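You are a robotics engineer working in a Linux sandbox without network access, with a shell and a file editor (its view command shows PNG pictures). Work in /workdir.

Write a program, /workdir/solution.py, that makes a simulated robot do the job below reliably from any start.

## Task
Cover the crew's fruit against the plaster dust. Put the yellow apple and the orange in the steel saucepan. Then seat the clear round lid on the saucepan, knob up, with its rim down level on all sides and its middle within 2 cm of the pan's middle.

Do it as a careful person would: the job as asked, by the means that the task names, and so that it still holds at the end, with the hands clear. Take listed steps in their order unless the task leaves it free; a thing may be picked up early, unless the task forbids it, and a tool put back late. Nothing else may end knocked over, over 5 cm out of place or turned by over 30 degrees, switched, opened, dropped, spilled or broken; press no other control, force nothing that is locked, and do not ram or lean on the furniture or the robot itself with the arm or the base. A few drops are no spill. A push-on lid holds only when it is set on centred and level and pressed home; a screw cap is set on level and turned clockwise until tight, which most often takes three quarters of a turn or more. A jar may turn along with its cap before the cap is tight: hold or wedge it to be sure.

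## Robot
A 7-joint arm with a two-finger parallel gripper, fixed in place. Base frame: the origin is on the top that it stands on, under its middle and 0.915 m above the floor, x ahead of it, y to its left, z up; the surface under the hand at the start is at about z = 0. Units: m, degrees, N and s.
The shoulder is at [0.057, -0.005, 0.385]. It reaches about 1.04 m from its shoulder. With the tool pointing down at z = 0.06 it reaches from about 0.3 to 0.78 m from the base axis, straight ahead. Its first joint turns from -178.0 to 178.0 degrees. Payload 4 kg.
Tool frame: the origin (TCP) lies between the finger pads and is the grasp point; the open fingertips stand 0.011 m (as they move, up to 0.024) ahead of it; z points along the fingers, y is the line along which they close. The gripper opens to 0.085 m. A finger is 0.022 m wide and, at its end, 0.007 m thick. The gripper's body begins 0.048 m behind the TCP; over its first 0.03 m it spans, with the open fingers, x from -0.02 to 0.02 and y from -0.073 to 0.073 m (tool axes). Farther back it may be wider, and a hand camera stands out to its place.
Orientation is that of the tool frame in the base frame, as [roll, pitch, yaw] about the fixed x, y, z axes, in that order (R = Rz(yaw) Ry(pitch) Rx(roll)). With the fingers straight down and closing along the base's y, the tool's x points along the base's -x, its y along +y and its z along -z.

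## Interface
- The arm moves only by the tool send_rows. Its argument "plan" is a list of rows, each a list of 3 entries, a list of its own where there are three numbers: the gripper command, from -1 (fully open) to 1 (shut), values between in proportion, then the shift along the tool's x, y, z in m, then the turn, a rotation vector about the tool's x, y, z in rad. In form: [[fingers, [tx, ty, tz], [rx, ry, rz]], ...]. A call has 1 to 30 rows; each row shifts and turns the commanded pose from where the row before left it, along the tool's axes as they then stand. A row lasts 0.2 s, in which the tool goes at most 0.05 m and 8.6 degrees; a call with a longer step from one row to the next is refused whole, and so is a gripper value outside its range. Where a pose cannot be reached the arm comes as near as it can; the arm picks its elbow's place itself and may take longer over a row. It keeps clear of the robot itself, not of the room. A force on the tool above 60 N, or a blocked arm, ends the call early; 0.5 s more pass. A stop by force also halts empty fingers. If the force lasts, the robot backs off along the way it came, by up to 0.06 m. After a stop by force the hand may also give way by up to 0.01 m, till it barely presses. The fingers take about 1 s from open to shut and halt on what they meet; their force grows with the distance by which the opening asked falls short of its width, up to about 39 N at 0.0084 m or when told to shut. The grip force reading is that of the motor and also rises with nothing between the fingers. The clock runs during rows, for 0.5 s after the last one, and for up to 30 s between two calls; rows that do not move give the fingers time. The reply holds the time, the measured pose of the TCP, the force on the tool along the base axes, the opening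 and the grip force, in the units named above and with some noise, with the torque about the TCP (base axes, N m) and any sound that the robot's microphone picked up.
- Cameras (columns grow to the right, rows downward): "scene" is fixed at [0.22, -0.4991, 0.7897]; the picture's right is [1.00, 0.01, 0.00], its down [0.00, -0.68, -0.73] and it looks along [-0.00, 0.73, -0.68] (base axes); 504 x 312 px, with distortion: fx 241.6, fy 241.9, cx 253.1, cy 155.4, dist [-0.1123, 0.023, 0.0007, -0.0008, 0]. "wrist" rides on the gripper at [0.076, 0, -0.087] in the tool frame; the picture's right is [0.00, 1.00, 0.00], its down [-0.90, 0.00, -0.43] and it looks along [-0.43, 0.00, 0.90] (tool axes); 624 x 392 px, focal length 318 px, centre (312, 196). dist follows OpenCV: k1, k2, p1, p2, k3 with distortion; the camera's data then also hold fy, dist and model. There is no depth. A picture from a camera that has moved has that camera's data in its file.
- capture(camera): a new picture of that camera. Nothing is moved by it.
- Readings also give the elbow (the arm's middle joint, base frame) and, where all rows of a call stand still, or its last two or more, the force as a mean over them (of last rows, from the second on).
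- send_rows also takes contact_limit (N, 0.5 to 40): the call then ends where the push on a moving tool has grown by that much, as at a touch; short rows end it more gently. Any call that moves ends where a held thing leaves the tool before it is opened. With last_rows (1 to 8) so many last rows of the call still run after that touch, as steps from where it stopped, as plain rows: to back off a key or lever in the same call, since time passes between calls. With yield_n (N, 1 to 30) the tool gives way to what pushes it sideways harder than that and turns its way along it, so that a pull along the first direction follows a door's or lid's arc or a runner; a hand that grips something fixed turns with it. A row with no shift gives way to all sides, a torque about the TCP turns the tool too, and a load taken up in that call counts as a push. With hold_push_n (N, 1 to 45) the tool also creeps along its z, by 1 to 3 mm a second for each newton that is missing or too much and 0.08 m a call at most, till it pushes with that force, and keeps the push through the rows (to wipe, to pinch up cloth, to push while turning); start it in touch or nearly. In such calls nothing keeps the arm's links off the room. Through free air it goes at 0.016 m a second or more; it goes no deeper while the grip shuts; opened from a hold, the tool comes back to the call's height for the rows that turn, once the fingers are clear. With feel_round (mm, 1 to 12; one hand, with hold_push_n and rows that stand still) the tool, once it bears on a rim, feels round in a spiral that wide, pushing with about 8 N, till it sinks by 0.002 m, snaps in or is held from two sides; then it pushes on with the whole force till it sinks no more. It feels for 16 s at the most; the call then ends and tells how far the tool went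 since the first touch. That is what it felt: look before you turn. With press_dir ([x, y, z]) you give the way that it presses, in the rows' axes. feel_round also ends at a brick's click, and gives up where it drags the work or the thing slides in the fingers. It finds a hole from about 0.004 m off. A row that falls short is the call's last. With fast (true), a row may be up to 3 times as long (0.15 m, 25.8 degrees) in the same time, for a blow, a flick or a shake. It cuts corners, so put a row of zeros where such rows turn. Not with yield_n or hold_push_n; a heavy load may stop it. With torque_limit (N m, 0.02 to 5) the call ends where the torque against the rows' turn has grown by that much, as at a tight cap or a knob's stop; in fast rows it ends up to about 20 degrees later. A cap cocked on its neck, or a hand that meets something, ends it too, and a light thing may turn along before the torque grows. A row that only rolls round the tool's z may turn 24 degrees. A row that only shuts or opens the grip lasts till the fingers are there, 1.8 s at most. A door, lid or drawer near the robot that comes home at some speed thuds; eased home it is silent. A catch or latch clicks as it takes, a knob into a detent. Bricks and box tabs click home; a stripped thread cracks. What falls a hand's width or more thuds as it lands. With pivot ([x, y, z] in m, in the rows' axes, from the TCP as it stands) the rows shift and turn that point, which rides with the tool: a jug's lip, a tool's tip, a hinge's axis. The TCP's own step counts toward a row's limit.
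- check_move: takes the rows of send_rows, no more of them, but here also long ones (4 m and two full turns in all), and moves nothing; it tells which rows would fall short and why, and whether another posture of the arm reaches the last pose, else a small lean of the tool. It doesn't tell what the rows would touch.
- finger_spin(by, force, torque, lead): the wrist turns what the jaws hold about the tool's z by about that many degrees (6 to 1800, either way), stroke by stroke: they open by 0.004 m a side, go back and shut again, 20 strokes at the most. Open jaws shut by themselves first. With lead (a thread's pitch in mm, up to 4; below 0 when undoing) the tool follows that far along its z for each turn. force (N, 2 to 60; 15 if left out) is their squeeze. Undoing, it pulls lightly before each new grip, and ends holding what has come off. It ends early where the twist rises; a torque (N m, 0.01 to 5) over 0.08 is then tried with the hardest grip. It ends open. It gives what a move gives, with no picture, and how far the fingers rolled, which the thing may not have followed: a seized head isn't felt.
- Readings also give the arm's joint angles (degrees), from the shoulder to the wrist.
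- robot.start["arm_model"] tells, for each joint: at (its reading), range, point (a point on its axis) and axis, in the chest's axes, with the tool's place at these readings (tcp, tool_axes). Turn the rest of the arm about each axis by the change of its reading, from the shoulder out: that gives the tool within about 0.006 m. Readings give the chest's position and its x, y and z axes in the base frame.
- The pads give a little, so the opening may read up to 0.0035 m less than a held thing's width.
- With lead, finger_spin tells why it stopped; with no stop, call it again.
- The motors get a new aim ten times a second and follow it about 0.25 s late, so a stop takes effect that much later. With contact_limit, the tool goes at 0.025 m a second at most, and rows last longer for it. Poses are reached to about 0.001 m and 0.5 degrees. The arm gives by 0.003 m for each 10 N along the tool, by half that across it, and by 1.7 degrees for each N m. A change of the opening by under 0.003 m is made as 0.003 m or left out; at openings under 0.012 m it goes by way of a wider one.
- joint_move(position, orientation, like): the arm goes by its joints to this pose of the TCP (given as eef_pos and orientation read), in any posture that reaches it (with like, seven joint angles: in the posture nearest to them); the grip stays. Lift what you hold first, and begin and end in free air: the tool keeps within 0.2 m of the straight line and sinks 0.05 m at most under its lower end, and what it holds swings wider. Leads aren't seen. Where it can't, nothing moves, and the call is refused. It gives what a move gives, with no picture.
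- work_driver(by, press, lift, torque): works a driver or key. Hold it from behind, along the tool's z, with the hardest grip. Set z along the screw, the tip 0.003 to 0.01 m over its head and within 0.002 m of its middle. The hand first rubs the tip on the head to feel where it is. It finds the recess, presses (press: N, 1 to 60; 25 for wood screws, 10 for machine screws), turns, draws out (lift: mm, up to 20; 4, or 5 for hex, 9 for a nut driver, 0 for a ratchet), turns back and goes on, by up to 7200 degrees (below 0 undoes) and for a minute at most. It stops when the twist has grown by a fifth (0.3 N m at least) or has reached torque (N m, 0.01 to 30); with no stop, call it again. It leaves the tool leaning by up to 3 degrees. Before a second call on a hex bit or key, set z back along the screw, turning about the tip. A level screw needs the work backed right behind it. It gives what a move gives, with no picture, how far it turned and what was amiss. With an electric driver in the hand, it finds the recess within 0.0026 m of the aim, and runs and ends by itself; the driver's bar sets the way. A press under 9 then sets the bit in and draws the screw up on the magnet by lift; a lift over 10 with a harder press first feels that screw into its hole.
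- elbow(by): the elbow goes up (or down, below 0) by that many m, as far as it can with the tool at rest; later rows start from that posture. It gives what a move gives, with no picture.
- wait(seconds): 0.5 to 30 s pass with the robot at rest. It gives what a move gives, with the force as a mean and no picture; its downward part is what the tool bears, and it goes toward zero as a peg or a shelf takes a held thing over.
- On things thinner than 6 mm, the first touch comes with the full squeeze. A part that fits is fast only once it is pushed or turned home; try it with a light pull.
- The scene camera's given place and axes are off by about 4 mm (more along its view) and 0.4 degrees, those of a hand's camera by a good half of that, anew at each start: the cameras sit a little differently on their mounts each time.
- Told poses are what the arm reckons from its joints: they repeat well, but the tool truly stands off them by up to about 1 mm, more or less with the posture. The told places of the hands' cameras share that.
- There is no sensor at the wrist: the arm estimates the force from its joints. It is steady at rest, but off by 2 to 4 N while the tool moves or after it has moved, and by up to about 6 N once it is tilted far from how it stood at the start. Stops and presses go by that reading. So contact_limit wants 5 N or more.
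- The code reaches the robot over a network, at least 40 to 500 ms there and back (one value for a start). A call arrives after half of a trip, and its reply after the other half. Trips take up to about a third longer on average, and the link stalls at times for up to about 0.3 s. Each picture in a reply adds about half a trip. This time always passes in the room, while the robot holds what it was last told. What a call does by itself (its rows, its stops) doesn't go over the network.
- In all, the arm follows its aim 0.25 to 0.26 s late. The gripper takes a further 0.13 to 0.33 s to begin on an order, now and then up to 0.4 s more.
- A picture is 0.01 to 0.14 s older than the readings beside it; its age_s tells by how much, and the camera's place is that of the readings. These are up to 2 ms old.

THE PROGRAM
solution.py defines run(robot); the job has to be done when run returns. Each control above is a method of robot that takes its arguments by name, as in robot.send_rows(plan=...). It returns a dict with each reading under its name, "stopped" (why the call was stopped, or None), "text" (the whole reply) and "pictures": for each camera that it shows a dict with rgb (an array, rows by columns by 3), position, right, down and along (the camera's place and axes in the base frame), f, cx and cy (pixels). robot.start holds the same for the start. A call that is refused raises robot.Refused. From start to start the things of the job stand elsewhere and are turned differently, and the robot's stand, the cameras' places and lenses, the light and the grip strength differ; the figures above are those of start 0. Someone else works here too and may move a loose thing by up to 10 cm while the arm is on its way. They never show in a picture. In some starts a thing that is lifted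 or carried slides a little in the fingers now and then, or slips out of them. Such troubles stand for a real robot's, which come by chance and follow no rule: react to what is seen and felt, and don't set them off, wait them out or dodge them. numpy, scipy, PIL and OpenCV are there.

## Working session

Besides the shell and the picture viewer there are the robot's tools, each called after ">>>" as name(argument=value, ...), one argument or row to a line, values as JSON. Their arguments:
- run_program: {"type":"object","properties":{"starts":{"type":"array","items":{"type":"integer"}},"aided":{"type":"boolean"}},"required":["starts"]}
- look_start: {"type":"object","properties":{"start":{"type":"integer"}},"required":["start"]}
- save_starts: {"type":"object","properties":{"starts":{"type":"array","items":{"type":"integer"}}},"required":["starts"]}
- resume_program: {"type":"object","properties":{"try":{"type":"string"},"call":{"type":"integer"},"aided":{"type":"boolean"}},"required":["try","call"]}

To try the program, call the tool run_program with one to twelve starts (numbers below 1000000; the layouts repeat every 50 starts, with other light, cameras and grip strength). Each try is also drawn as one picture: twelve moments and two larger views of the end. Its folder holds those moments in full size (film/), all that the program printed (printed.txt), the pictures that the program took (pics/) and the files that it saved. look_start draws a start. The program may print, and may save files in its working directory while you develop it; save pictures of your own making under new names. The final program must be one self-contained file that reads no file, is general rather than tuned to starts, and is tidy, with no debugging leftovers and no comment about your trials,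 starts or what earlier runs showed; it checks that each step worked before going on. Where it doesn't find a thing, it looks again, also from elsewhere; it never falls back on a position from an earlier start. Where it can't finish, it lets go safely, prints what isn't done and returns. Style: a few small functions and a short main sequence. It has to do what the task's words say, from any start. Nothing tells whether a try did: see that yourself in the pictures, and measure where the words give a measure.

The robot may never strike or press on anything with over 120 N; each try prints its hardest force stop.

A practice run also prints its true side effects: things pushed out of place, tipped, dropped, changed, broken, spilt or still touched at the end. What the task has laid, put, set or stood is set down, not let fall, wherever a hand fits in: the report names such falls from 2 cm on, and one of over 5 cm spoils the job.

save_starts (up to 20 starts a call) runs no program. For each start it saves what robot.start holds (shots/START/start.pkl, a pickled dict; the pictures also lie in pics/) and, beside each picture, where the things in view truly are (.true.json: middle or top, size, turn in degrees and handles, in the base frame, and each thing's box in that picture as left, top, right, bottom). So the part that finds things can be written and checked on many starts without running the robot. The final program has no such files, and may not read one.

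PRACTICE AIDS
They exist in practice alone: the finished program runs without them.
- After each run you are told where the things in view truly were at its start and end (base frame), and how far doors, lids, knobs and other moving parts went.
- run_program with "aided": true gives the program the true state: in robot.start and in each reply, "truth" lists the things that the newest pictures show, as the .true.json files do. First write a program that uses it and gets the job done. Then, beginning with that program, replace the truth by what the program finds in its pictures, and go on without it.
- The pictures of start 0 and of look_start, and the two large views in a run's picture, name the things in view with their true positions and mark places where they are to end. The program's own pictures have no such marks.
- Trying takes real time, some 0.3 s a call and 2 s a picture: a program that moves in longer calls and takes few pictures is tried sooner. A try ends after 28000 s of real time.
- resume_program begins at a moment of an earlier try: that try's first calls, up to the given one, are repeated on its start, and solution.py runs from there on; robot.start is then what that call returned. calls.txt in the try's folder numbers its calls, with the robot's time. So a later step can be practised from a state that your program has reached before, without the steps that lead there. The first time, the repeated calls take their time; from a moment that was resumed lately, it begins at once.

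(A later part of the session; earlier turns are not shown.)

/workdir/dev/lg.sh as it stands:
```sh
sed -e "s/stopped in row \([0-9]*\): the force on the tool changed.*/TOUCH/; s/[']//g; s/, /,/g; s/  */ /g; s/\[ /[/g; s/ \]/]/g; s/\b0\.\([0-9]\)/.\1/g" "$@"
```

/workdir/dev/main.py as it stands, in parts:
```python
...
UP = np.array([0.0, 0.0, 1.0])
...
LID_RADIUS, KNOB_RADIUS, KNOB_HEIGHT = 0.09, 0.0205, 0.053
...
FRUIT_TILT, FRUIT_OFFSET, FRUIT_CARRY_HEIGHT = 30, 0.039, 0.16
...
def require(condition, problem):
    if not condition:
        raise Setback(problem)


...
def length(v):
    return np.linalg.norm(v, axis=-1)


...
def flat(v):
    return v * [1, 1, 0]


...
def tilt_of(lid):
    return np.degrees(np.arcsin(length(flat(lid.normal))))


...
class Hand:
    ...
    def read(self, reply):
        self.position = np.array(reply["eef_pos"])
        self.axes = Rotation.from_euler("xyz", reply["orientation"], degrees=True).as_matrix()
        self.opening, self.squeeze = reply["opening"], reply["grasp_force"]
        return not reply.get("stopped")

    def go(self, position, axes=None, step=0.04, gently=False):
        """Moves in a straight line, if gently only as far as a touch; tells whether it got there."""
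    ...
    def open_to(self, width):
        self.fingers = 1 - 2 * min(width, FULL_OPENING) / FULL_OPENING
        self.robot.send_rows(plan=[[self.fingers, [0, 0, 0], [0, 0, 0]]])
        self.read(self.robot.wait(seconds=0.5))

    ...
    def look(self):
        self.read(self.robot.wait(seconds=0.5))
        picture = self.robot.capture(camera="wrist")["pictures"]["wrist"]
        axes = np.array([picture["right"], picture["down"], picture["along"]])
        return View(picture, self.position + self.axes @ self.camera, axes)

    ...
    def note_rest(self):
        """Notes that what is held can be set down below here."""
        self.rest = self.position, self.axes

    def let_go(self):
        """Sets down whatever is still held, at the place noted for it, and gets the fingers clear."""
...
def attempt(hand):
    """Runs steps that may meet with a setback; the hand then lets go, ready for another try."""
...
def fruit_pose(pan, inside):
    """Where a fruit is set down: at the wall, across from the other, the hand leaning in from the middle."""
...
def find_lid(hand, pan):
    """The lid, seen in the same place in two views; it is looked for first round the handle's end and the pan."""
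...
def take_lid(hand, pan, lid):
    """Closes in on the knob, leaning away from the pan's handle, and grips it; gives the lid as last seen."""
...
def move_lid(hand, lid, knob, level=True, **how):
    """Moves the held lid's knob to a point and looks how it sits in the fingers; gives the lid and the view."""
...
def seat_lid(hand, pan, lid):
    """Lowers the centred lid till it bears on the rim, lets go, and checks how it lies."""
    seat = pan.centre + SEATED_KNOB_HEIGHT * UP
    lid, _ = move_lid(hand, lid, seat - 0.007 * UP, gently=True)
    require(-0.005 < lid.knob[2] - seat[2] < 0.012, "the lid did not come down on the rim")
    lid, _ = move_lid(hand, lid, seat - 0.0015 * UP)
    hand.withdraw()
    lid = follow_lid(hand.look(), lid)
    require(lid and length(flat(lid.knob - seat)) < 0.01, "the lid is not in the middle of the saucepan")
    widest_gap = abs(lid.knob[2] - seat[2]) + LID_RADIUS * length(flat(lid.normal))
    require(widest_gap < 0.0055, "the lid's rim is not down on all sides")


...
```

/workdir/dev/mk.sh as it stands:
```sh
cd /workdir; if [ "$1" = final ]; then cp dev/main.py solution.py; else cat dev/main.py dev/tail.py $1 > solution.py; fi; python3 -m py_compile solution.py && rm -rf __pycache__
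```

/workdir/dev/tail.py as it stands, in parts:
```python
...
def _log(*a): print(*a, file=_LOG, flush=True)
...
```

>>> run_program(
  starts=[34,16],
  aided=true,
)

```text
start 34: the program ran to its end; ended at 490 s after 332 calls; force stops 0; side effects: none; picture: runs/022_start34/film.png
truly, at the start (base frame, m): apple middle [0.861, 0.064, 0.033], turned -151.0 degrees; saucepan top [0.4, 0.0, 0.005], turned 0.0 degrees; orange middle [0.906, -0.075, 0.036], turned 113.0 degrees; saucepan lid middle [0.64, 0.02, 0.029], turned -180.0 degrees; saucepan middle [0.483, 0.0, 0.049], turned 0.0 degrees
truly, at the end (base frame, m): apple middle [0.4, 0.038, 0.038], turned -65.0 degrees; orange middle [0.399, -0.038, 0.041], turned 33.0 degrees; saucepan lid middle [0.4, -0.002, 0.115], turned -173.0 degrees; saucepan middle [0.483, 0.0, 0.049], turned 0.0 degrees; cordless driver direction switch middle [0.388, -0.23, 0.222], slid to 0.0 (shut 0.0, open 0.012); cordless drill direction switch middle [0.23, -0.188, 0.222], slid to 0.0 (shut 0.0, open 0.012); cordless driver chuck middle [0.497, -0.23, 0.19], turned to -0.0 degrees (shut 0.0, open 360.0); cordless driver middle [0.409, -0.23, 0.131], turned -90.0 degrees; cordless driver trigger middle [0.43, -0.23, 0.142], slid to -0.0 (shut 0.0, open 0.007); cordless drill middle [0.23, -0.209, 0.131], turned -180.0 degrees; nine-volt battery middle [0.515, -0.15, 0.023], turned -90.0 degrees; nine-volt battery middle [0.515, -0.205, 0.023], turned -90.0 degrees; battery pack middle [0.414, -0.23, 0.023], turned -90.0 degrees; battery tester button middle [0.6, -0.16, 0.027], slid to -0.0 (shut 0.0, open 0.003); cordless drill chuck middle [0.23, -0.298, 0.19], turned to -0.0 degrees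 (shut 0.0, open 360.0); battery pack middle [0.23, -0.214, 0.023], turned -180.0 degrees
truly, parts that move: cordless driver chuck turns from 0 (shut) to 360 (open) degrees: -0 at the start, -0 to -0 on the way, -0 at the end; cordless driver direction switch slides from 0 (shut) to 12 (open) mm: 0 at the start, 0 to 0 on the way, 0 at the end; cordless drill direction switch slides from 0 (shut) to 12 (open) mm: 0 at the start, 0 to 0 on the way, 0 at the end; battery tester button slides from 0 (shut) to 3 (open) mm: -0 at the start, -0 to -0 on the way, -0 at the end; cordless driver trigger slides from 0 (shut) to 7 (open) mm: -0 at the start, -0 to -0 on the way, -0 at the end; cordless drill chuck turns from 0 (shut) to 360 (open) degrees: -0 at the start, -0 to -0 on the way, -0 at the end; monoxide alarm test button slides from 0 (shut) to 3 (open) mm: -0 at the start, -0 to -0 on the way, -0 at the end; smoke alarm test button slides from 0 (shut) to 3 (open) mm: -0 at the start, -0 to -0 on the way, -0 at the end
Setback: injected.
Setback: injected.
Setback: injected.
Setback: injected.
Done: the apple and the orange are in the saucepan, and the lid is seated on it.

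start 16: the program ran to its end; ended at 463 s after 325 calls; force stops 0; side effects: none; picture: runs/022_start16/film.png
truly, at the start (base frame, m): apple middle [0.848, 0.067, 0.033], turned -4.0 degrees; saucepan top [0.4, 0.0, 0.005], turned 0.0 degrees; orange middle [0.987, -0.033, 0.036], turned -87.0 degrees; saucepan lid middle [0.64, 0.02, 0.029], turned 180.0 degrees; cordless driver direction switch middle [0.388, -0.23, 0.222], slid to 0.0 (shut 0.0, open 0.012); cordless driver chuck middle [0.496, -0.23, 0.19], turned to -0.0 degrees (shut 0.0, open 360.0); cordless driver middle [0.409, -0.23, 0.131], turned -90.0 degrees; cordless driver trigger middle [0.43, -0.23, 0.142], slid to -0.0 (shut 0.0, open 0.007); cordless drill middle [0.23, -0.209, 0.131], turned 180.0 degrees; battery pack middle [0.414, -0.23, 0.023], turned -90.0 degrees; nine-volt battery middle [0.515, -0.26, 0.023], turned -90.0 degrees; loose hinge screw middle [0.505, -0.375, 0.036], slid to 0.0002 (shut 0.0, open 0.014); nine-volt battery middle [0.515, -0.205, 0.023], turned -90.0 degrees; nine-volt battery middle [0.515, -0.15, 0.023], turned -90.0 degrees; battery tester button middle [0.6, -0.16, 0.027], slid to -0.0 (shut 0.0, open 0.003); battery tester middle [0.6, -0.2, 0.014], turned 180.0 degrees
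truly, at the end (base frame, m): apple middle [0.4, 0.038, 0.038], turned 72.0 degrees; orange middle [0.397, -0.038, 0.043], turned -178.0 degrees; saucepan lid middle [0.4, -0.001, 0.116], turned -174.0 degrees; saucepan middle [0.483, 0.0, 0.049], turned 0.0 degrees; cordless driver direction switch middle [0.388, -0.23, 0.222], slid to 0.0 (shut 0.0, open 0.012); cordless driver chuck middle [0.496, -0.23, 0.19], turned to -0.0 degrees (shut 0.0, open 360.0); cordless driver middle [0.409, -0.23, 0.131], turned -90.0 degrees; cordless driver trigger middle [0.43, -0.23, 0.142], slid to -0.0 (shut 0.0, open 0.007); cordless drill middle [0.23, -0.209, 0.131], turned 180.0 degrees; nine-volt battery middle [0.515, -0.15, 0.023], turned -90.0 degrees; nine-volt battery middle [0.515, -0.205, 0.023], turned -90.0 degrees; battery pack middle [0.414, -0.23, 0.023], turned -90.0 degrees; battery tester button middle [0.6, -0.16, 0.027], slid to -0.0 (shut 0.0, open 0.003); cordless drill chuck middle [0.23, -0.298, 0.19], turned to -0.0 degrees (shut 0.0, open 360.0); battery pack middle [0.23, -0.214, 0.023], turned 180.0 degrees; battery tester middle [0.6, -0.2, 0.014], turned 180.0 degrees
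truly, parts that move: cordless driver direction switch slides from 0 (shut) to 12 (open) mm: 0 at the start, 0 to 0 on the way, 0 at the end; cordless driver chuck turns from 0 (shut) to 360 (open) degrees: -0 at the start, -0 to -0 on the way, -0 at the end; cordless driver trigger slides from 0 (shut) to 7 (open) mm: -0 at the start, -0 to -0 on the way, -0 at the end; loose hinge screw slides from 0 (shut) to 14 (open) mm: 0.2 at the start, 0.2 to 0.2 on the way, 0.2 at the end; battery tester button slides from 0 (shut) to 3 (open) mm: -0 at the start, -0 to -0 on the way, -0 at the end; monoxide alarm test button slides from 0 (shut) to 3 (open) mm: -0 at the start, -0 to -0 on the way, -0 at the end; smoke alarm test button slides from 0 (shut) to 3 (open) mm: -0 at the start, -0 to -0 on the way, -0 at the end; work light head turns from 0 (shut) to 60 (open) degrees: 0 at the start, 0 to 0 on the way, 0 at the end
Setback: injected.
Setback: injected.
Setback: injected.
Setback: injected.
Done: the apple and the orange are in the saucepan, and the lid is seated on it.
```

```bash
cd /workdir && for s in 34 16; do echo == $s; bash dev/lg.sh runs/022_start$s/log.txt | sed -e 's/ple\[.*nge[^ ]* //' | sed -n '/INJECT/,$p' | grep -E "cap|follow_lid|SETB|INJ|seat_lid>withdraw>go" | grep -A3 -E "INJ|withdraw>go" | grep -vE "^--" | awk '/INJ/{print; skip=3; next} skip>0{skip--; next} {print}' | grep -v "withdraw>go" | cut -c1-80; done
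cat > dev/x_fruit.py <<'E'
import os as _os, re as _re
_FD = {0: (0.0, 0.0), 1: (0.05, 0.03), 2: (0.13, 0.02), 3: (0.22, 0.03), 4: (0.30, 0.0), 5: (0.38, 0.04), 6: (0.0, 0.0), 7: (0.19, -0.03), 8: (0.24, 0.04), 9: (0.08, 0.0)}
_n = [0]
_place = place_fruit
def place_fruit(hand, pan, inside):
    k = int(_re.findall(r'start(\d+)', _os.getcwd())[-1]) % 10
    _n[0] += 1
    if _n[0] == (2 if k >= 6 else 1):
        a, b = _FD[k]; _log('INJECT', k, a, b)
        _, axes = fruit_pose(pan, inside)
        f = min(1, max(0, (0.45 - a) / 0.45))
        ax = (Rotation.from_matrix(hand.axes) * Rotation.from_rotvec(f * Rotation.from_matrix(hand.axes.T @ axes).as_rotvec())).as_matrix()
        hand.go(pan.centre + a * pan.along + b * np.cross(UP, pan.along) + FRUIT_CARRY_HEIGHT * UP, ax)
        hand.open_to(0.085); hand.look(); hand.open_to(0.066)
        require(False, 'injected drop')
    return _place(hand, pan, inside)
E
bash dev/mk.sh dev/x_fruit.py
```

```text
== 34
INJECT [-.0024 -.0038 0.]
 cap 30 lid[.399,-.001,.115]
 = follow_lid Lid c=[.3984 -.0015 .1155] tilt .7 [.36]
 cap 31 lid[.399,-.001,.115]
INJECT [-.0025 .0065 0.]
 cap 43 lid[.399,.004,.119]3
 = follow_lid Lid c=[.3982 .0039 .1192] tilt 2.0 [.36]
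SETBACK the lids rim is not down on all sides
INJECT [-.004 .0103 0.]
 cap 59 lid[.396,.008,.119]6
 = follow_lid Lid c=[.3956 .0082 .1192] tilt 4.9 [.34]
SETBACK the lids rim is not down on all sides
INJECT [-.0045 .0215 0.]
 cap 72 lid[.397,.015,.12]8
 = follow_lid Lid c=[.3965 .0156 .1198] tilt 7.9 [.34]
SETBACK the lids rim is not down on all sides
 cap 84 lid[.4,-.002,.115]
 = follow_lid Lid c=[.3997 -.0016 .1156] tilt 1.4 [.37]
END 489.7 caps 84 calls 332 cpu 42
== 16
INJECT [-.0034 -.003 0.]
 cap 30 lid[.397,-.006,.119]4
 = follow_lid Lid c=[.3969 -.0062 .1193] tilt 4.3 [.37]
SETBACK the lids rim is not down on all sides
INJECT [-.0022 .0067 0.]
 cap 43 lid[.399,.003,.118]2
 = follow_lid Lid c=[.3989 .0033 .1192] tilt .8 [.38]
 cap 44 lid[.399,.003,.118]2
INJECT [.003 -.0106 0.]
 cap 56 lid[.404,-.014,.119]7
 = follow_lid Lid c=[.404 -.0138 .12] tilt 8.2 [.36]
SETBACK the lids rim is not down on all sides
INJECT [-.0218 -.0026 0.]
 cap 69 lid[.384,-.004,.12]11
 = follow_lid Lid c=[.3837 -.0038 .1208] tilt 10.4 [.34]
SETBACK the lids rim is not down on all sides
 cap 81 lid[.4,-.001,.116]
 = follow_lid Lid c=[.4001 -.0016 .1164] tilt 1.0 [.35]
END 462.7 caps 81 calls 325 cpu 38
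```

>>> run_program(
  starts=[20,23,25,26,27],
  aided=true,
)

```text
start 20: the program ran to its end; ended at 229 s after 142 calls; force stops 0; side effects: orange was dropped, not set down; orange was let fall 10 cm into its place; picture: runs/023_start20/film.png
truly, at the start (base frame, m): apple middle [0.934, 0.093, 0.033], turned 34.0 degrees; saucepan top [0.4, 0.0, 0.005], turned 0.0 degrees; orange middle [0.902, -0.046, 0.036], turned 17.0 degrees; saucepan lid middle [0.64, 0.02, 0.029], turned 180.0 degrees; cordless driver direction switch middle [0.388, -0.23, 0.222], slid to 0.0 (shut 0.0, open 0.012); cordless driver chuck middle [0.496, -0.23, 0.19], turned to -0.0 degrees (shut 0.0, open 360.0); cordless driver middle [0.409, -0.23, 0.131], turned -90.0 degrees; cordless driver trigger middle [0.43, -0.23, 0.142], slid to -0.0 (shut 0.0, open 0.007); saucepan middle [0.483, 0.0, 0.049], turned 0.0 degrees; cordless drill middle [0.23, -0.209, 0.131], turned 180.0 degrees; nine-volt battery middle [0.515, -0.15, 0.023], turned -90.0 degrees; battery tester button middle [0.6, -0.16, 0.027], slid to -0.0 (shut 0.0, open 0.003); nine-volt battery middle [0.515, -0.205, 0.023], turned -90.0 degrees; battery pack middle [0.414, -0.23, 0.023], turned -90.0 degrees; nine-volt battery middle [0.515, -0.26, 0.023], turned -90.0 degrees; battery tester middle [0.6, -0.2, 0.014], turned 180.0 degrees
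truly, at the end (base frame, m): apple middle [0.393, -0.038, 0.038], turned -73.0 degrees; orange middle [0.405, 0.042, 0.042], turned 147.0 degrees; saucepan lid middle [0.401, -0.001, 0.116], turned -169.0 degrees; saucepan middle [0.483, 0.0, 0.049], turned 0.0 degrees; cordless driver direction switch middle [0.388, -0.23, 0.222], slid to 0.0 (shut 0.0, open 0.012); cordless drill direction switch middle [0.23, -0.188, 0.222], slid to 0.0 (shut 0.0, open 0.012); cordless driver middle [0.409, -0.23, 0.131], turned -90.0 degrees; cordless driver chuck middle [0.496, -0.23, 0.19], turned to -0.0 degrees (shut 0.0, open 360.0); cordless driver trigger middle [0.43, -0.23, 0.142], slid to -0.0 (shut 0.0, open 0.007); cordless drill middle [0.23, -0.209, 0.131], turned 180.0 degrees; nine-volt battery middle [0.515, -0.15, 0.023], turned -90.0 degrees; battery pack middle [0.414, -0.23, 0.023], turned -90.0 degrees; nine-volt battery middle [0.515, -0.205, 0.023], turned -90.0 degrees; battery tester button middle [0.6, -0.16, 0.027], slid to -0.0 (shut 0.0, open 0.003); battery pack middle [0.23, -0.214, 0.023], turned 180.0 degrees; nine-volt battery middle [0.515, -0.26, 0.023], turned -90.0 degrees
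truly, parts that move: cordless driver direction switch slides from 0 (shut) to 12 (open) mm: 0 at the start, 0 to 0 on the way, 0 at the end; cordless driver chuck turns from 0 (shut) to 360 (open) degrees: -0 at the start, -0 to -0 on the way, -0 at the end; cordless driver trigger slides from 0 (shut) to 7 (open) mm: -0 at the start, -0 to -0 on the way, -0 at the end; battery tester button slides from 0 (shut) to 3 (open) mm: -0 at the start, -0 to -0 on the way, -0 at the end; monoxide alarm test button slides from 0 (shut) to 3 (open) mm: -0 at the start, -0 to -0 on the way, -0 at the end; smoke alarm test button slides from 0 (shut) to 3 (open) mm: -0 at the start, -0 to -0 on the way, -0 at the end; work light head turns from 0 (shut) to 60 (open) degrees: 0 at the start, 0 to 0 on the way, 0 at the end; cordless drill trigger slides from 0 (shut) to 7 (open) mm: -0 at the start, -0 to -0 on the way, -0 at the end
Setback: injected drop.
Setback: the lid is not where it was.
Done: the apple and the orange are in the saucepan, and the lid is seated on it.

start 23: the program ran to its end; ended at 429 s after 228 calls; force stops 0; side effects: apple on the floor; picture: runs/023_start23/film.png
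truly, at the start (base frame, m): apple middle [0.828, -0.004, 0.033], turned 2.0 degrees; saucepan top [0.4, 0.0, 0.005], turned 0.0 degrees; orange middle [0.946, 0.122, 0.036], turned -3.0 degrees; saucepan lid middle [0.64, 0.02, 0.029], turned 180.0 degrees; cordless driver direction switch middle [0.388, -0.23, 0.222], slid to 0.0 (shut 0.0, open 0.012); cordless driver chuck middle [0.496, -0.23, 0.19], turned to -0.0 degrees (shut 0.0, open 360.0); cordless driver middle [0.409, -0.23, 0.131], turned -90.0 degrees; cordless driver trigger middle [0.43, -0.23, 0.142], slid to -0.0 (shut 0.0, open 0.007); cordless drill chuck middle [0.23, -0.298, 0.19], turned to -0.0 degrees (shut 0.0, open 360.0); cordless drill middle [0.23, -0.209, 0.131], turned 180.0 degrees; nine-volt battery middle [0.515, -0.15, 0.023], turned -90.0 degrees; battery pack middle [0.414, -0.23, 0.023], turned -90.0 degrees; nine-volt battery middle [0.515, -0.205, 0.023], turned -90.0 degrees; saucepan middle [0.483, 0.0, 0.049], turned 0.0 degrees; nine-volt battery middle [0.515, -0.26, 0.023], turned -90.0 degrees; battery tester button middle [0.6, -0.16, 0.027], slid to -0.0 (shut 0.0, open 0.003)
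truly, at the end (base frame, m): apple middle [0.217, 0.927, -0.882], turned 45.0 degrees; orange middle [0.404, 0.039, 0.041], turned 84.0 degrees; saucepan lid middle [0.64, 0.02, 0.029], turned 180.0 degrees; saucepan middle [0.484, -0.001, 0.049], turned -5.0 degrees
truly, parts that move: cordless driver direction switch slides from 0 (shut) to 12 (open) mm: 0 at the start, 0 to 0 on the way, 0 at the end; cordless driver chuck turns from 0 (shut) to 360 (open) degrees: -0 at the start, -0 to -0 on the way, -0 at the end; cordless driver trigger slides from 0 (shut) to 7 (open) mm: -0 at the start, -0 to -0 on the way, -0 at the end; cordless drill chuck turns from 0 (shut) to 360 (open) degrees: -0 at the start, -0 to -0 on the way, -0 at the end; battery tester button slides from 0 (shut) to 3 (open) mm: -0 at the start, -0 to -0 on the way, -0 at the end; monoxide alarm test button slides from 0 (shut) to 3 (open) mm: -0 at the start, -0 to -0 on the way, -0 at the end; smoke alarm test button slides from 0 (shut) to 3 (open) mm: -0 at the start, -0 to -0 on the way, -0 at the end; loose hinge screw slides from 0 (shut) to 14 (open) mm: 0.2 at the start, 0.2 to 0.2 on the way, 0.2 at the end
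Setback: injected drop.
Setback: there is no room for the hand within its reach.
Setback: there is no room for the hand within its reach.
Setback: there is no room for the hand within its reach.
Setback: there is no room for the hand within its reach.
Setback: there is no room for the hand within its reach.
Setback: there is no room for the hand within its reach.
Setback: there is no room for the hand within its reach.
Setback: there is no room for the hand within its reach.
Not done: the fruit are not both in the saucepan, and the lid is not on it (the fruit could not be brought into the saucepan).

start 25: the program ran to its end; ended at 324 s after 186 calls; force stops 0; side effects: none; picture: runs/023_start25/film.png
truly, at the start (base frame, m): apple middle [0.986, 0.048, 0.033], turned 0.0 degrees; saucepan top [0.4, 0.0, 0.005], turned 0.0 degrees; orange middle [0.894, -0.07, 0.036], turned 33.0 degrees; saucepan lid middle [0.64, 0.02, 0.029], turned -180.0 degrees; cordless driver direction switch middle [0.388, -0.23, 0.222], slid to 0.0 (shut 0.0, open 0.012); cordless driver chuck middle [0.497, -0.23, 0.19], turned to -0.0 degrees (shut 0.0, open 360.0); cordless driver middle [0.409, -0.23, 0.131], turned -90.0 degrees; cordless drill chuck middle [0.23, -0.298, 0.19], turned to -0.0 degrees (shut 0.0, open 360.0); cordless drill middle [0.23, -0.209, 0.131], turned -180.0 degrees; loose hinge screw middle [0.505, -0.375, 0.036], slid to 0.0002 (shut 0.0, open 0.014); battery pack middle [0.414, -0.23, 0.023], turned -90.0 degrees; nine-volt battery middle [0.515, -0.26, 0.023], turned -90.0 degrees; ochre tint pump middle [0.11, -0.568, 0.238], slid to -0.0 (shut 0.0, open 0.025); nine-volt battery middle [0.515, -0.205, 0.023], turned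 -90.0 degrees; spare cabinet door middle [0.38, -0.465, 0.013], turned -180.0 degrees; battery pack middle [0.23, -0.214, 0.023], turned -180.0 degrees
truly, at the end (base frame, m): apple middle [0.4, -0.035, 0.038], turned -92.0 degrees; orange middle [0.399, 0.04, 0.041], turned 136.0 degrees; saucepan lid middle [0.399, 0.0, 0.115], turned -171.0 degrees; saucepan middle [0.483, 0.0, 0.049], turned 0.0 degrees; cordless driver direction switch middle [0.388, -0.23, 0.222], slid to 0.0 (shut 0.0, open 0.012); cordless drill direction switch middle [0.23, -0.188, 0.222], slid to 0.0 (shut 0.0, open 0.012); cordless driver middle [0.409, -0.23, 0.131], turned -90.0 degrees; cordless driver chuck middle [0.497, -0.23, 0.19], turned to -0.0 degrees (shut 0.0, open 360.0); cordless driver trigger middle [0.43, -0.23, 0.142], slid to -0.0 (shut 0.0, open 0.007); cordless drill middle [0.23, -0.209, 0.131], turned -180.0 degrees; nine-volt battery middle [0.515, -0.15, 0.023], turned -90.0 degrees; battery pack middle [0.414, -0.23, 0.023], turned -90.0 degrees; cordless drill chuck middle [0.23, -0.298, 0.19], turned to -0.0 degrees (shut 0.0, open 360.0); nine-volt battery middle [0.515, -0.205, 0.023], turned -90.0 degrees; battery tester button middle [0.6, -0.16, 0.027], slid to -0.0 (shut 0.0, open 0.003); battery pack middle [0.23, -0.214, 0.023], turned -180.0 degrees
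truly, parts that move: cordless driver direction switch slides from 0 (shut) to 12 (open) mm: 0 at the start, 0 to 0 on the way, 0 at the end; cordless driver chuck turns from 0 (shut) to 360 (open) degrees: -0 at the start, -0 to -0 on the way, -0 at the end; cordless drill chuck turns from 0 (shut) to 360 (open) degrees: -0 at the start, -0 to -0 on the way, -0 at the end; loose hinge screw slides from 0 (shut) to 14 (open) mm: 0.2 at the start, 0.2 to 0.2 on the way, 0.2 at the end; ochre tint pump slides from 0 (shut) to 25 (open) mm: -0 at the start, -0 to -0 on the way, -0 at the end; battery tester button slides from 0 (shut) to 3 (open) mm: -0 at the start, -0 to -0 on the way, -0 at the end; cordless driver trigger slides from 0 (shut) to 7 (open) mm: -0 at the start, -0 to -0 on the way, -0 at the end; monoxide alarm test button slides from 0 (shut) to 3 (open) mm: -0 at the start, -0 to -0 on the way, -0 at the end
Setback: injected drop.
Setback: the knob slid in the fingers.
Done: the apple and the orange are in the saucepan, and the lid is seated on it.

start 26: the program ran to its end; ended at 210 s after 142 calls; force stops 0; side effects: apple was dropped, not set down; apple was let fall 11 cm into its place; picture: runs/023_start26/film.png
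truly, at the start (base frame, m): apple middle [0.922, 0.056, 0.033], turned -116.0 degrees; saucepan top [0.4, 0.0, 0.005], turned 0.0 degrees; orange middle [0.829, -0.062, 0.036], turned -129.0 degrees; saucepan lid middle [0.64, 0.02, 0.029], turned 180.0 degrees; saucepan middle [0.483, 0.0, 0.049], turned 0.0 degrees
truly, at the end (base frame, m): apple middle [0.39, -0.037, 0.04], turned -160.0 degrees; orange middle [0.399, 0.04, 0.041], turned -36.0 degrees; saucepan lid middle [0.4, -0.002, 0.115], turned 155.0 degrees; cordless driver direction switch middle [0.388, -0.23, 0.222], slid to 0.0 (shut 0.0, open 0.012); cordless drill direction switch middle [0.23, -0.188, 0.222], slid to 0.0 (shut 0.0, open 0.012); cordless driver middle [0.409, -0.23, 0.131], turned -90.0 degrees; cordless driver chuck middle [0.496, -0.23, 0.19], turned to -0.0 degrees (shut 0.0, open 360.0); cordless drill middle [0.23, -0.209, 0.131], turned 180.0 degrees; saucepan middle [0.484, -0.001, 0.049], turned 0.0 degrees; cordless drill chuck middle [0.23, -0.298, 0.19], turned to -0.0 degrees (shut 0.0, open 360.0); battery pack middle [0.414, -0.23, 0.023], turned -90.0 degrees; nine-volt battery middle [0.515, -0.205, 0.023], turned -90.0 degrees; battery pack middle [0.23, -0.214, 0.023], turned 180.0 degrees; nine-volt battery middle [0.515, -0.26, 0.023], turned -90.0 degrees; battery tester middle [0.6, -0.2, 0.014], turned 180.0 degrees; battery pack middle [0.13, -0.19, 0.023], turned 180.0 degrees
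truly, parts that move: cordless driver chuck turns from 0 (shut) to 360 (open) degrees: -0 at the start, -0 to -0 on the way, -0 at the end; cordless driver direction switch slides from 0 (shut) to 12 (open) mm: 0 at the start, 0 to 0 on the way, 0 at the end; cordless drill direction switch slides from 0 (shut) to 12 (open) mm: 0 at the start, 0 to 0 on the way, 0 at the end; battery tester button slides from 0 (shut) to 3 (open) mm: -0 at the start, -0 to -0 on the way, -0 at the end; cordless driver trigger slides from 0 (shut) to 7 (open) mm: -0 at the start, -0 to -0 on the way, -0 at the end; cordless drill chuck turns from 0 (shut) to 360 (open) degrees: -0 at the start, -0 to -0 on the way, -0 at the end; monoxide alarm test button slides from 0 (shut) to 3 (open) mm: -0 at the start, -0 to -0 on the way, -0 at the end; smoke alarm test button slides from 0 (shut) to 3 (open) mm: -0 at the start, -0 to -0 on the way, -0 at the end
Setback: injected drop.
Setback: the lid is not where it was.
Done: the apple and the orange are in the saucepan, and the lid is seated on it.

start 27: the program ran to its end; ended at 276 s after 153 calls; force stops 0; side effects: cell1 was pushed out of place; picture: runs/023_start27/film.png
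truly, at the start (base frame, m): apple middle [0.999, -0.06, 0.033], turned 71.0 degrees; saucepan top [0.4, 0.0, 0.005], turned 0.0 degrees; orange middle [0.923, 0.059, 0.036], turned -82.0 degrees; saucepan lid middle [0.64, 0.02, 0.029], turned 180.0 degrees; cordless driver chuck middle [0.496, -0.23, 0.19], turned to -0.0 degrees (shut 0.0, open 360.0); cordless driver direction switch middle [0.388, -0.23, 0.222], slid to 0.0 (shut 0.0, open 0.012); cordless driver middle [0.409, -0.23, 0.131], turned -90.0 degrees; nine-volt battery middle [0.515, -0.15, 0.023], turned -90.0 degrees; battery tester button middle [0.6, -0.16, 0.027], slid to -0.0 (shut 0.0, open 0.003); cordless drill direction switch middle [0.23, -0.188, 0.222], slid to 0.0 (shut 0.0, open 0.012); nine-volt battery middle [0.515, -0.205, 0.023], turned -90.0 degrees; saucepan middle [0.483, 0.0, 0.049], turned 0.0 degrees; battery tester middle [0.6, -0.2, 0.014], turned 180.0 degrees; nine-volt battery middle [0.515, -0.26, 0.023], turned -90.0 degrees; battery pack middle [0.414, -0.23, 0.023], turned -90.0 degrees; cordless drill middle [0.23, -0.209, 0.131], turned 180.0 degrees
truly, at the end (base frame, m): apple middle [0.403, -0.045, 0.042], turned -137.0 degrees; orange middle [0.399, 0.035, 0.041], turned 7.0 degrees; saucepan lid middle [0.4, -0.005, 0.116], turned -170.0 degrees; saucepan middle [0.484, 0.0, 0.049], turned 3.0 degrees; cordless driver direction switch middle [0.388, -0.23, 0.222], slid to 0.0 (shut 0.0, open 0.012); cordless drill direction switch middle [0.23, -0.188, 0.222], slid to 0.0 (shut 0.0, open 0.012); cordless driver middle [0.409, -0.23, 0.131], turned -90.0 degrees; cordless driver chuck middle [0.496, -0.23, 0.19], turned to -0.0 degrees (shut 0.0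, open 360.0); cordless driver trigger middle [0.43, -0.23, 0.142], slid to -0.0 (shut 0.0, open 0.007); cordless drill middle [0.23, -0.209, 0.131], turned 180.0 degrees; battery pack middle [0.414, -0.23, 0.023], turned -90.0 degrees; nine-volt battery middle [0.515, -0.205, 0.023], turned -88.0 degrees; cordless drill chuck middle [0.23, -0.298, 0.19], turned to -0.0 degrees (shut 0.0, open 360.0); nine-volt battery middle [0.488, -0.203, 0.009], turned -14.0 degrees; battery tester button middle [0.6, -0.16, 0.027], slid to -0.0 (shut 0.0, open 0.003); battery pack middle [0.23, -0.214, 0.023], turned 180.0 degrees
truly, parts that move: cordless driver chuck turns from 0 (shut) to 360 (open) degrees: -0 at the start, -0 to -0 on the way, -0 at the end; cordless driver direction switch slides from 0 (shut) to 12 (open) mm: 0 at the start, 0 to 0 on the way, 0 at the end; battery tester button slides from 0 (shut) to 3 (open) mm: -0 at the start, -0 to -0 on the way, -0 at the end; cordless drill direction switch slides from 0 (shut) to 12 (open) mm: 0 at the start, 0 to 0 on the way, 0 at the end; cordless driver trigger slides from 0 (shut) to 7 (open) mm: -0 at the start, -0 to -0 on the way, -0 at the end; cordless drill chuck turns from 0 (shut) to 360 (open) degrees: -0 at the start, -0 to -0 on the way, -0 at the end; monoxide alarm test button slides from 0 (shut) to 3 (open) mm: -0 at the start, -0 to -0 on the way, -0 at the end; smoke alarm test button slides from 0 (shut) to 3 (open) mm: -0 at the start, -0 to -0 on the way, -0 at the end
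Setback: injected drop.
Done: the apple and the orange are in the saucepan, and the lid is seated on it.
```

```bash
cd /workdir; python3 - <<'E'
s=open('dev/main.py').read()
s=s.replace('''    widest_gap = abs(lid.knob[2] - seat[2]) + LID_RADIUS * length(flat(lid.normal))
    require(widest_gap < 0.0055, "the lid's rim is not down on all sides")
''','''    require(abs(lid.knob[2] - seat[2]) < 0.0027 and tilt_of(lid) < 2.5, "the lid's rim is not down on all sides")
''')
open('dev/main.py','w').write(s)
E
cat > dev/x_move.py <<'E'
import os as _os, re as _re
_MV = {0: (0.20, -0.045), 1: (0.18, -0.015), 2: (0.25, -0.05), 3: (0.175, 0.06), 4: (0.18, 0.003), 5: (0.335, 0.055), 6: (0.215, -0.003), 7: (0.24, 0.11)}
_cover = cover_pan; _ch = choose
def cover_pan(hand, pan):
    global choose
    k = int(_re.findall(r'start(\d+)', _os.getcwd())[-1]) % 10
    a, b = _MV[k]; side = np.cross(UP, pan.along)
    def at(a, b, z=0.004): return pan.centre + a * pan.along + b * side + (KNOB_HEIGHT + z) * UP
    def shift(points, minus):
        global choose
        for _ in range(4):
            with attempt(hand):
                choose = lambda poses, *r: _ch([p for p in poses if (p[1][:, 0] @ side < 0) == minus and p[1][2, 0] < -0.6], *r)
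                lid = take_lid(hand, pan, find_lid(hand, pan)); hand.note_rest()
                for p in [lid.knob + 0.003 * UP] + points:
                    lid, _ = move_lid(hand, lid, p, level=False, step=0.02); hand.note_rest()
                hand.let_go(); return
    if b < -0.01:
        shift([at(0.31, 0.02), at(0.31, -0.04)], False); shift([at(a, min(b, -0.03)), at(a, b)], True)
    else:
        shift([at(a, max(b, 0.03)), at(a, b)], False)
    choose = _ch; _log('INJECT done', a, b)
    return _cover(hand, pan)
E
bash dev/mk.sh dev/x_move.py
```

```text
(no output)
```

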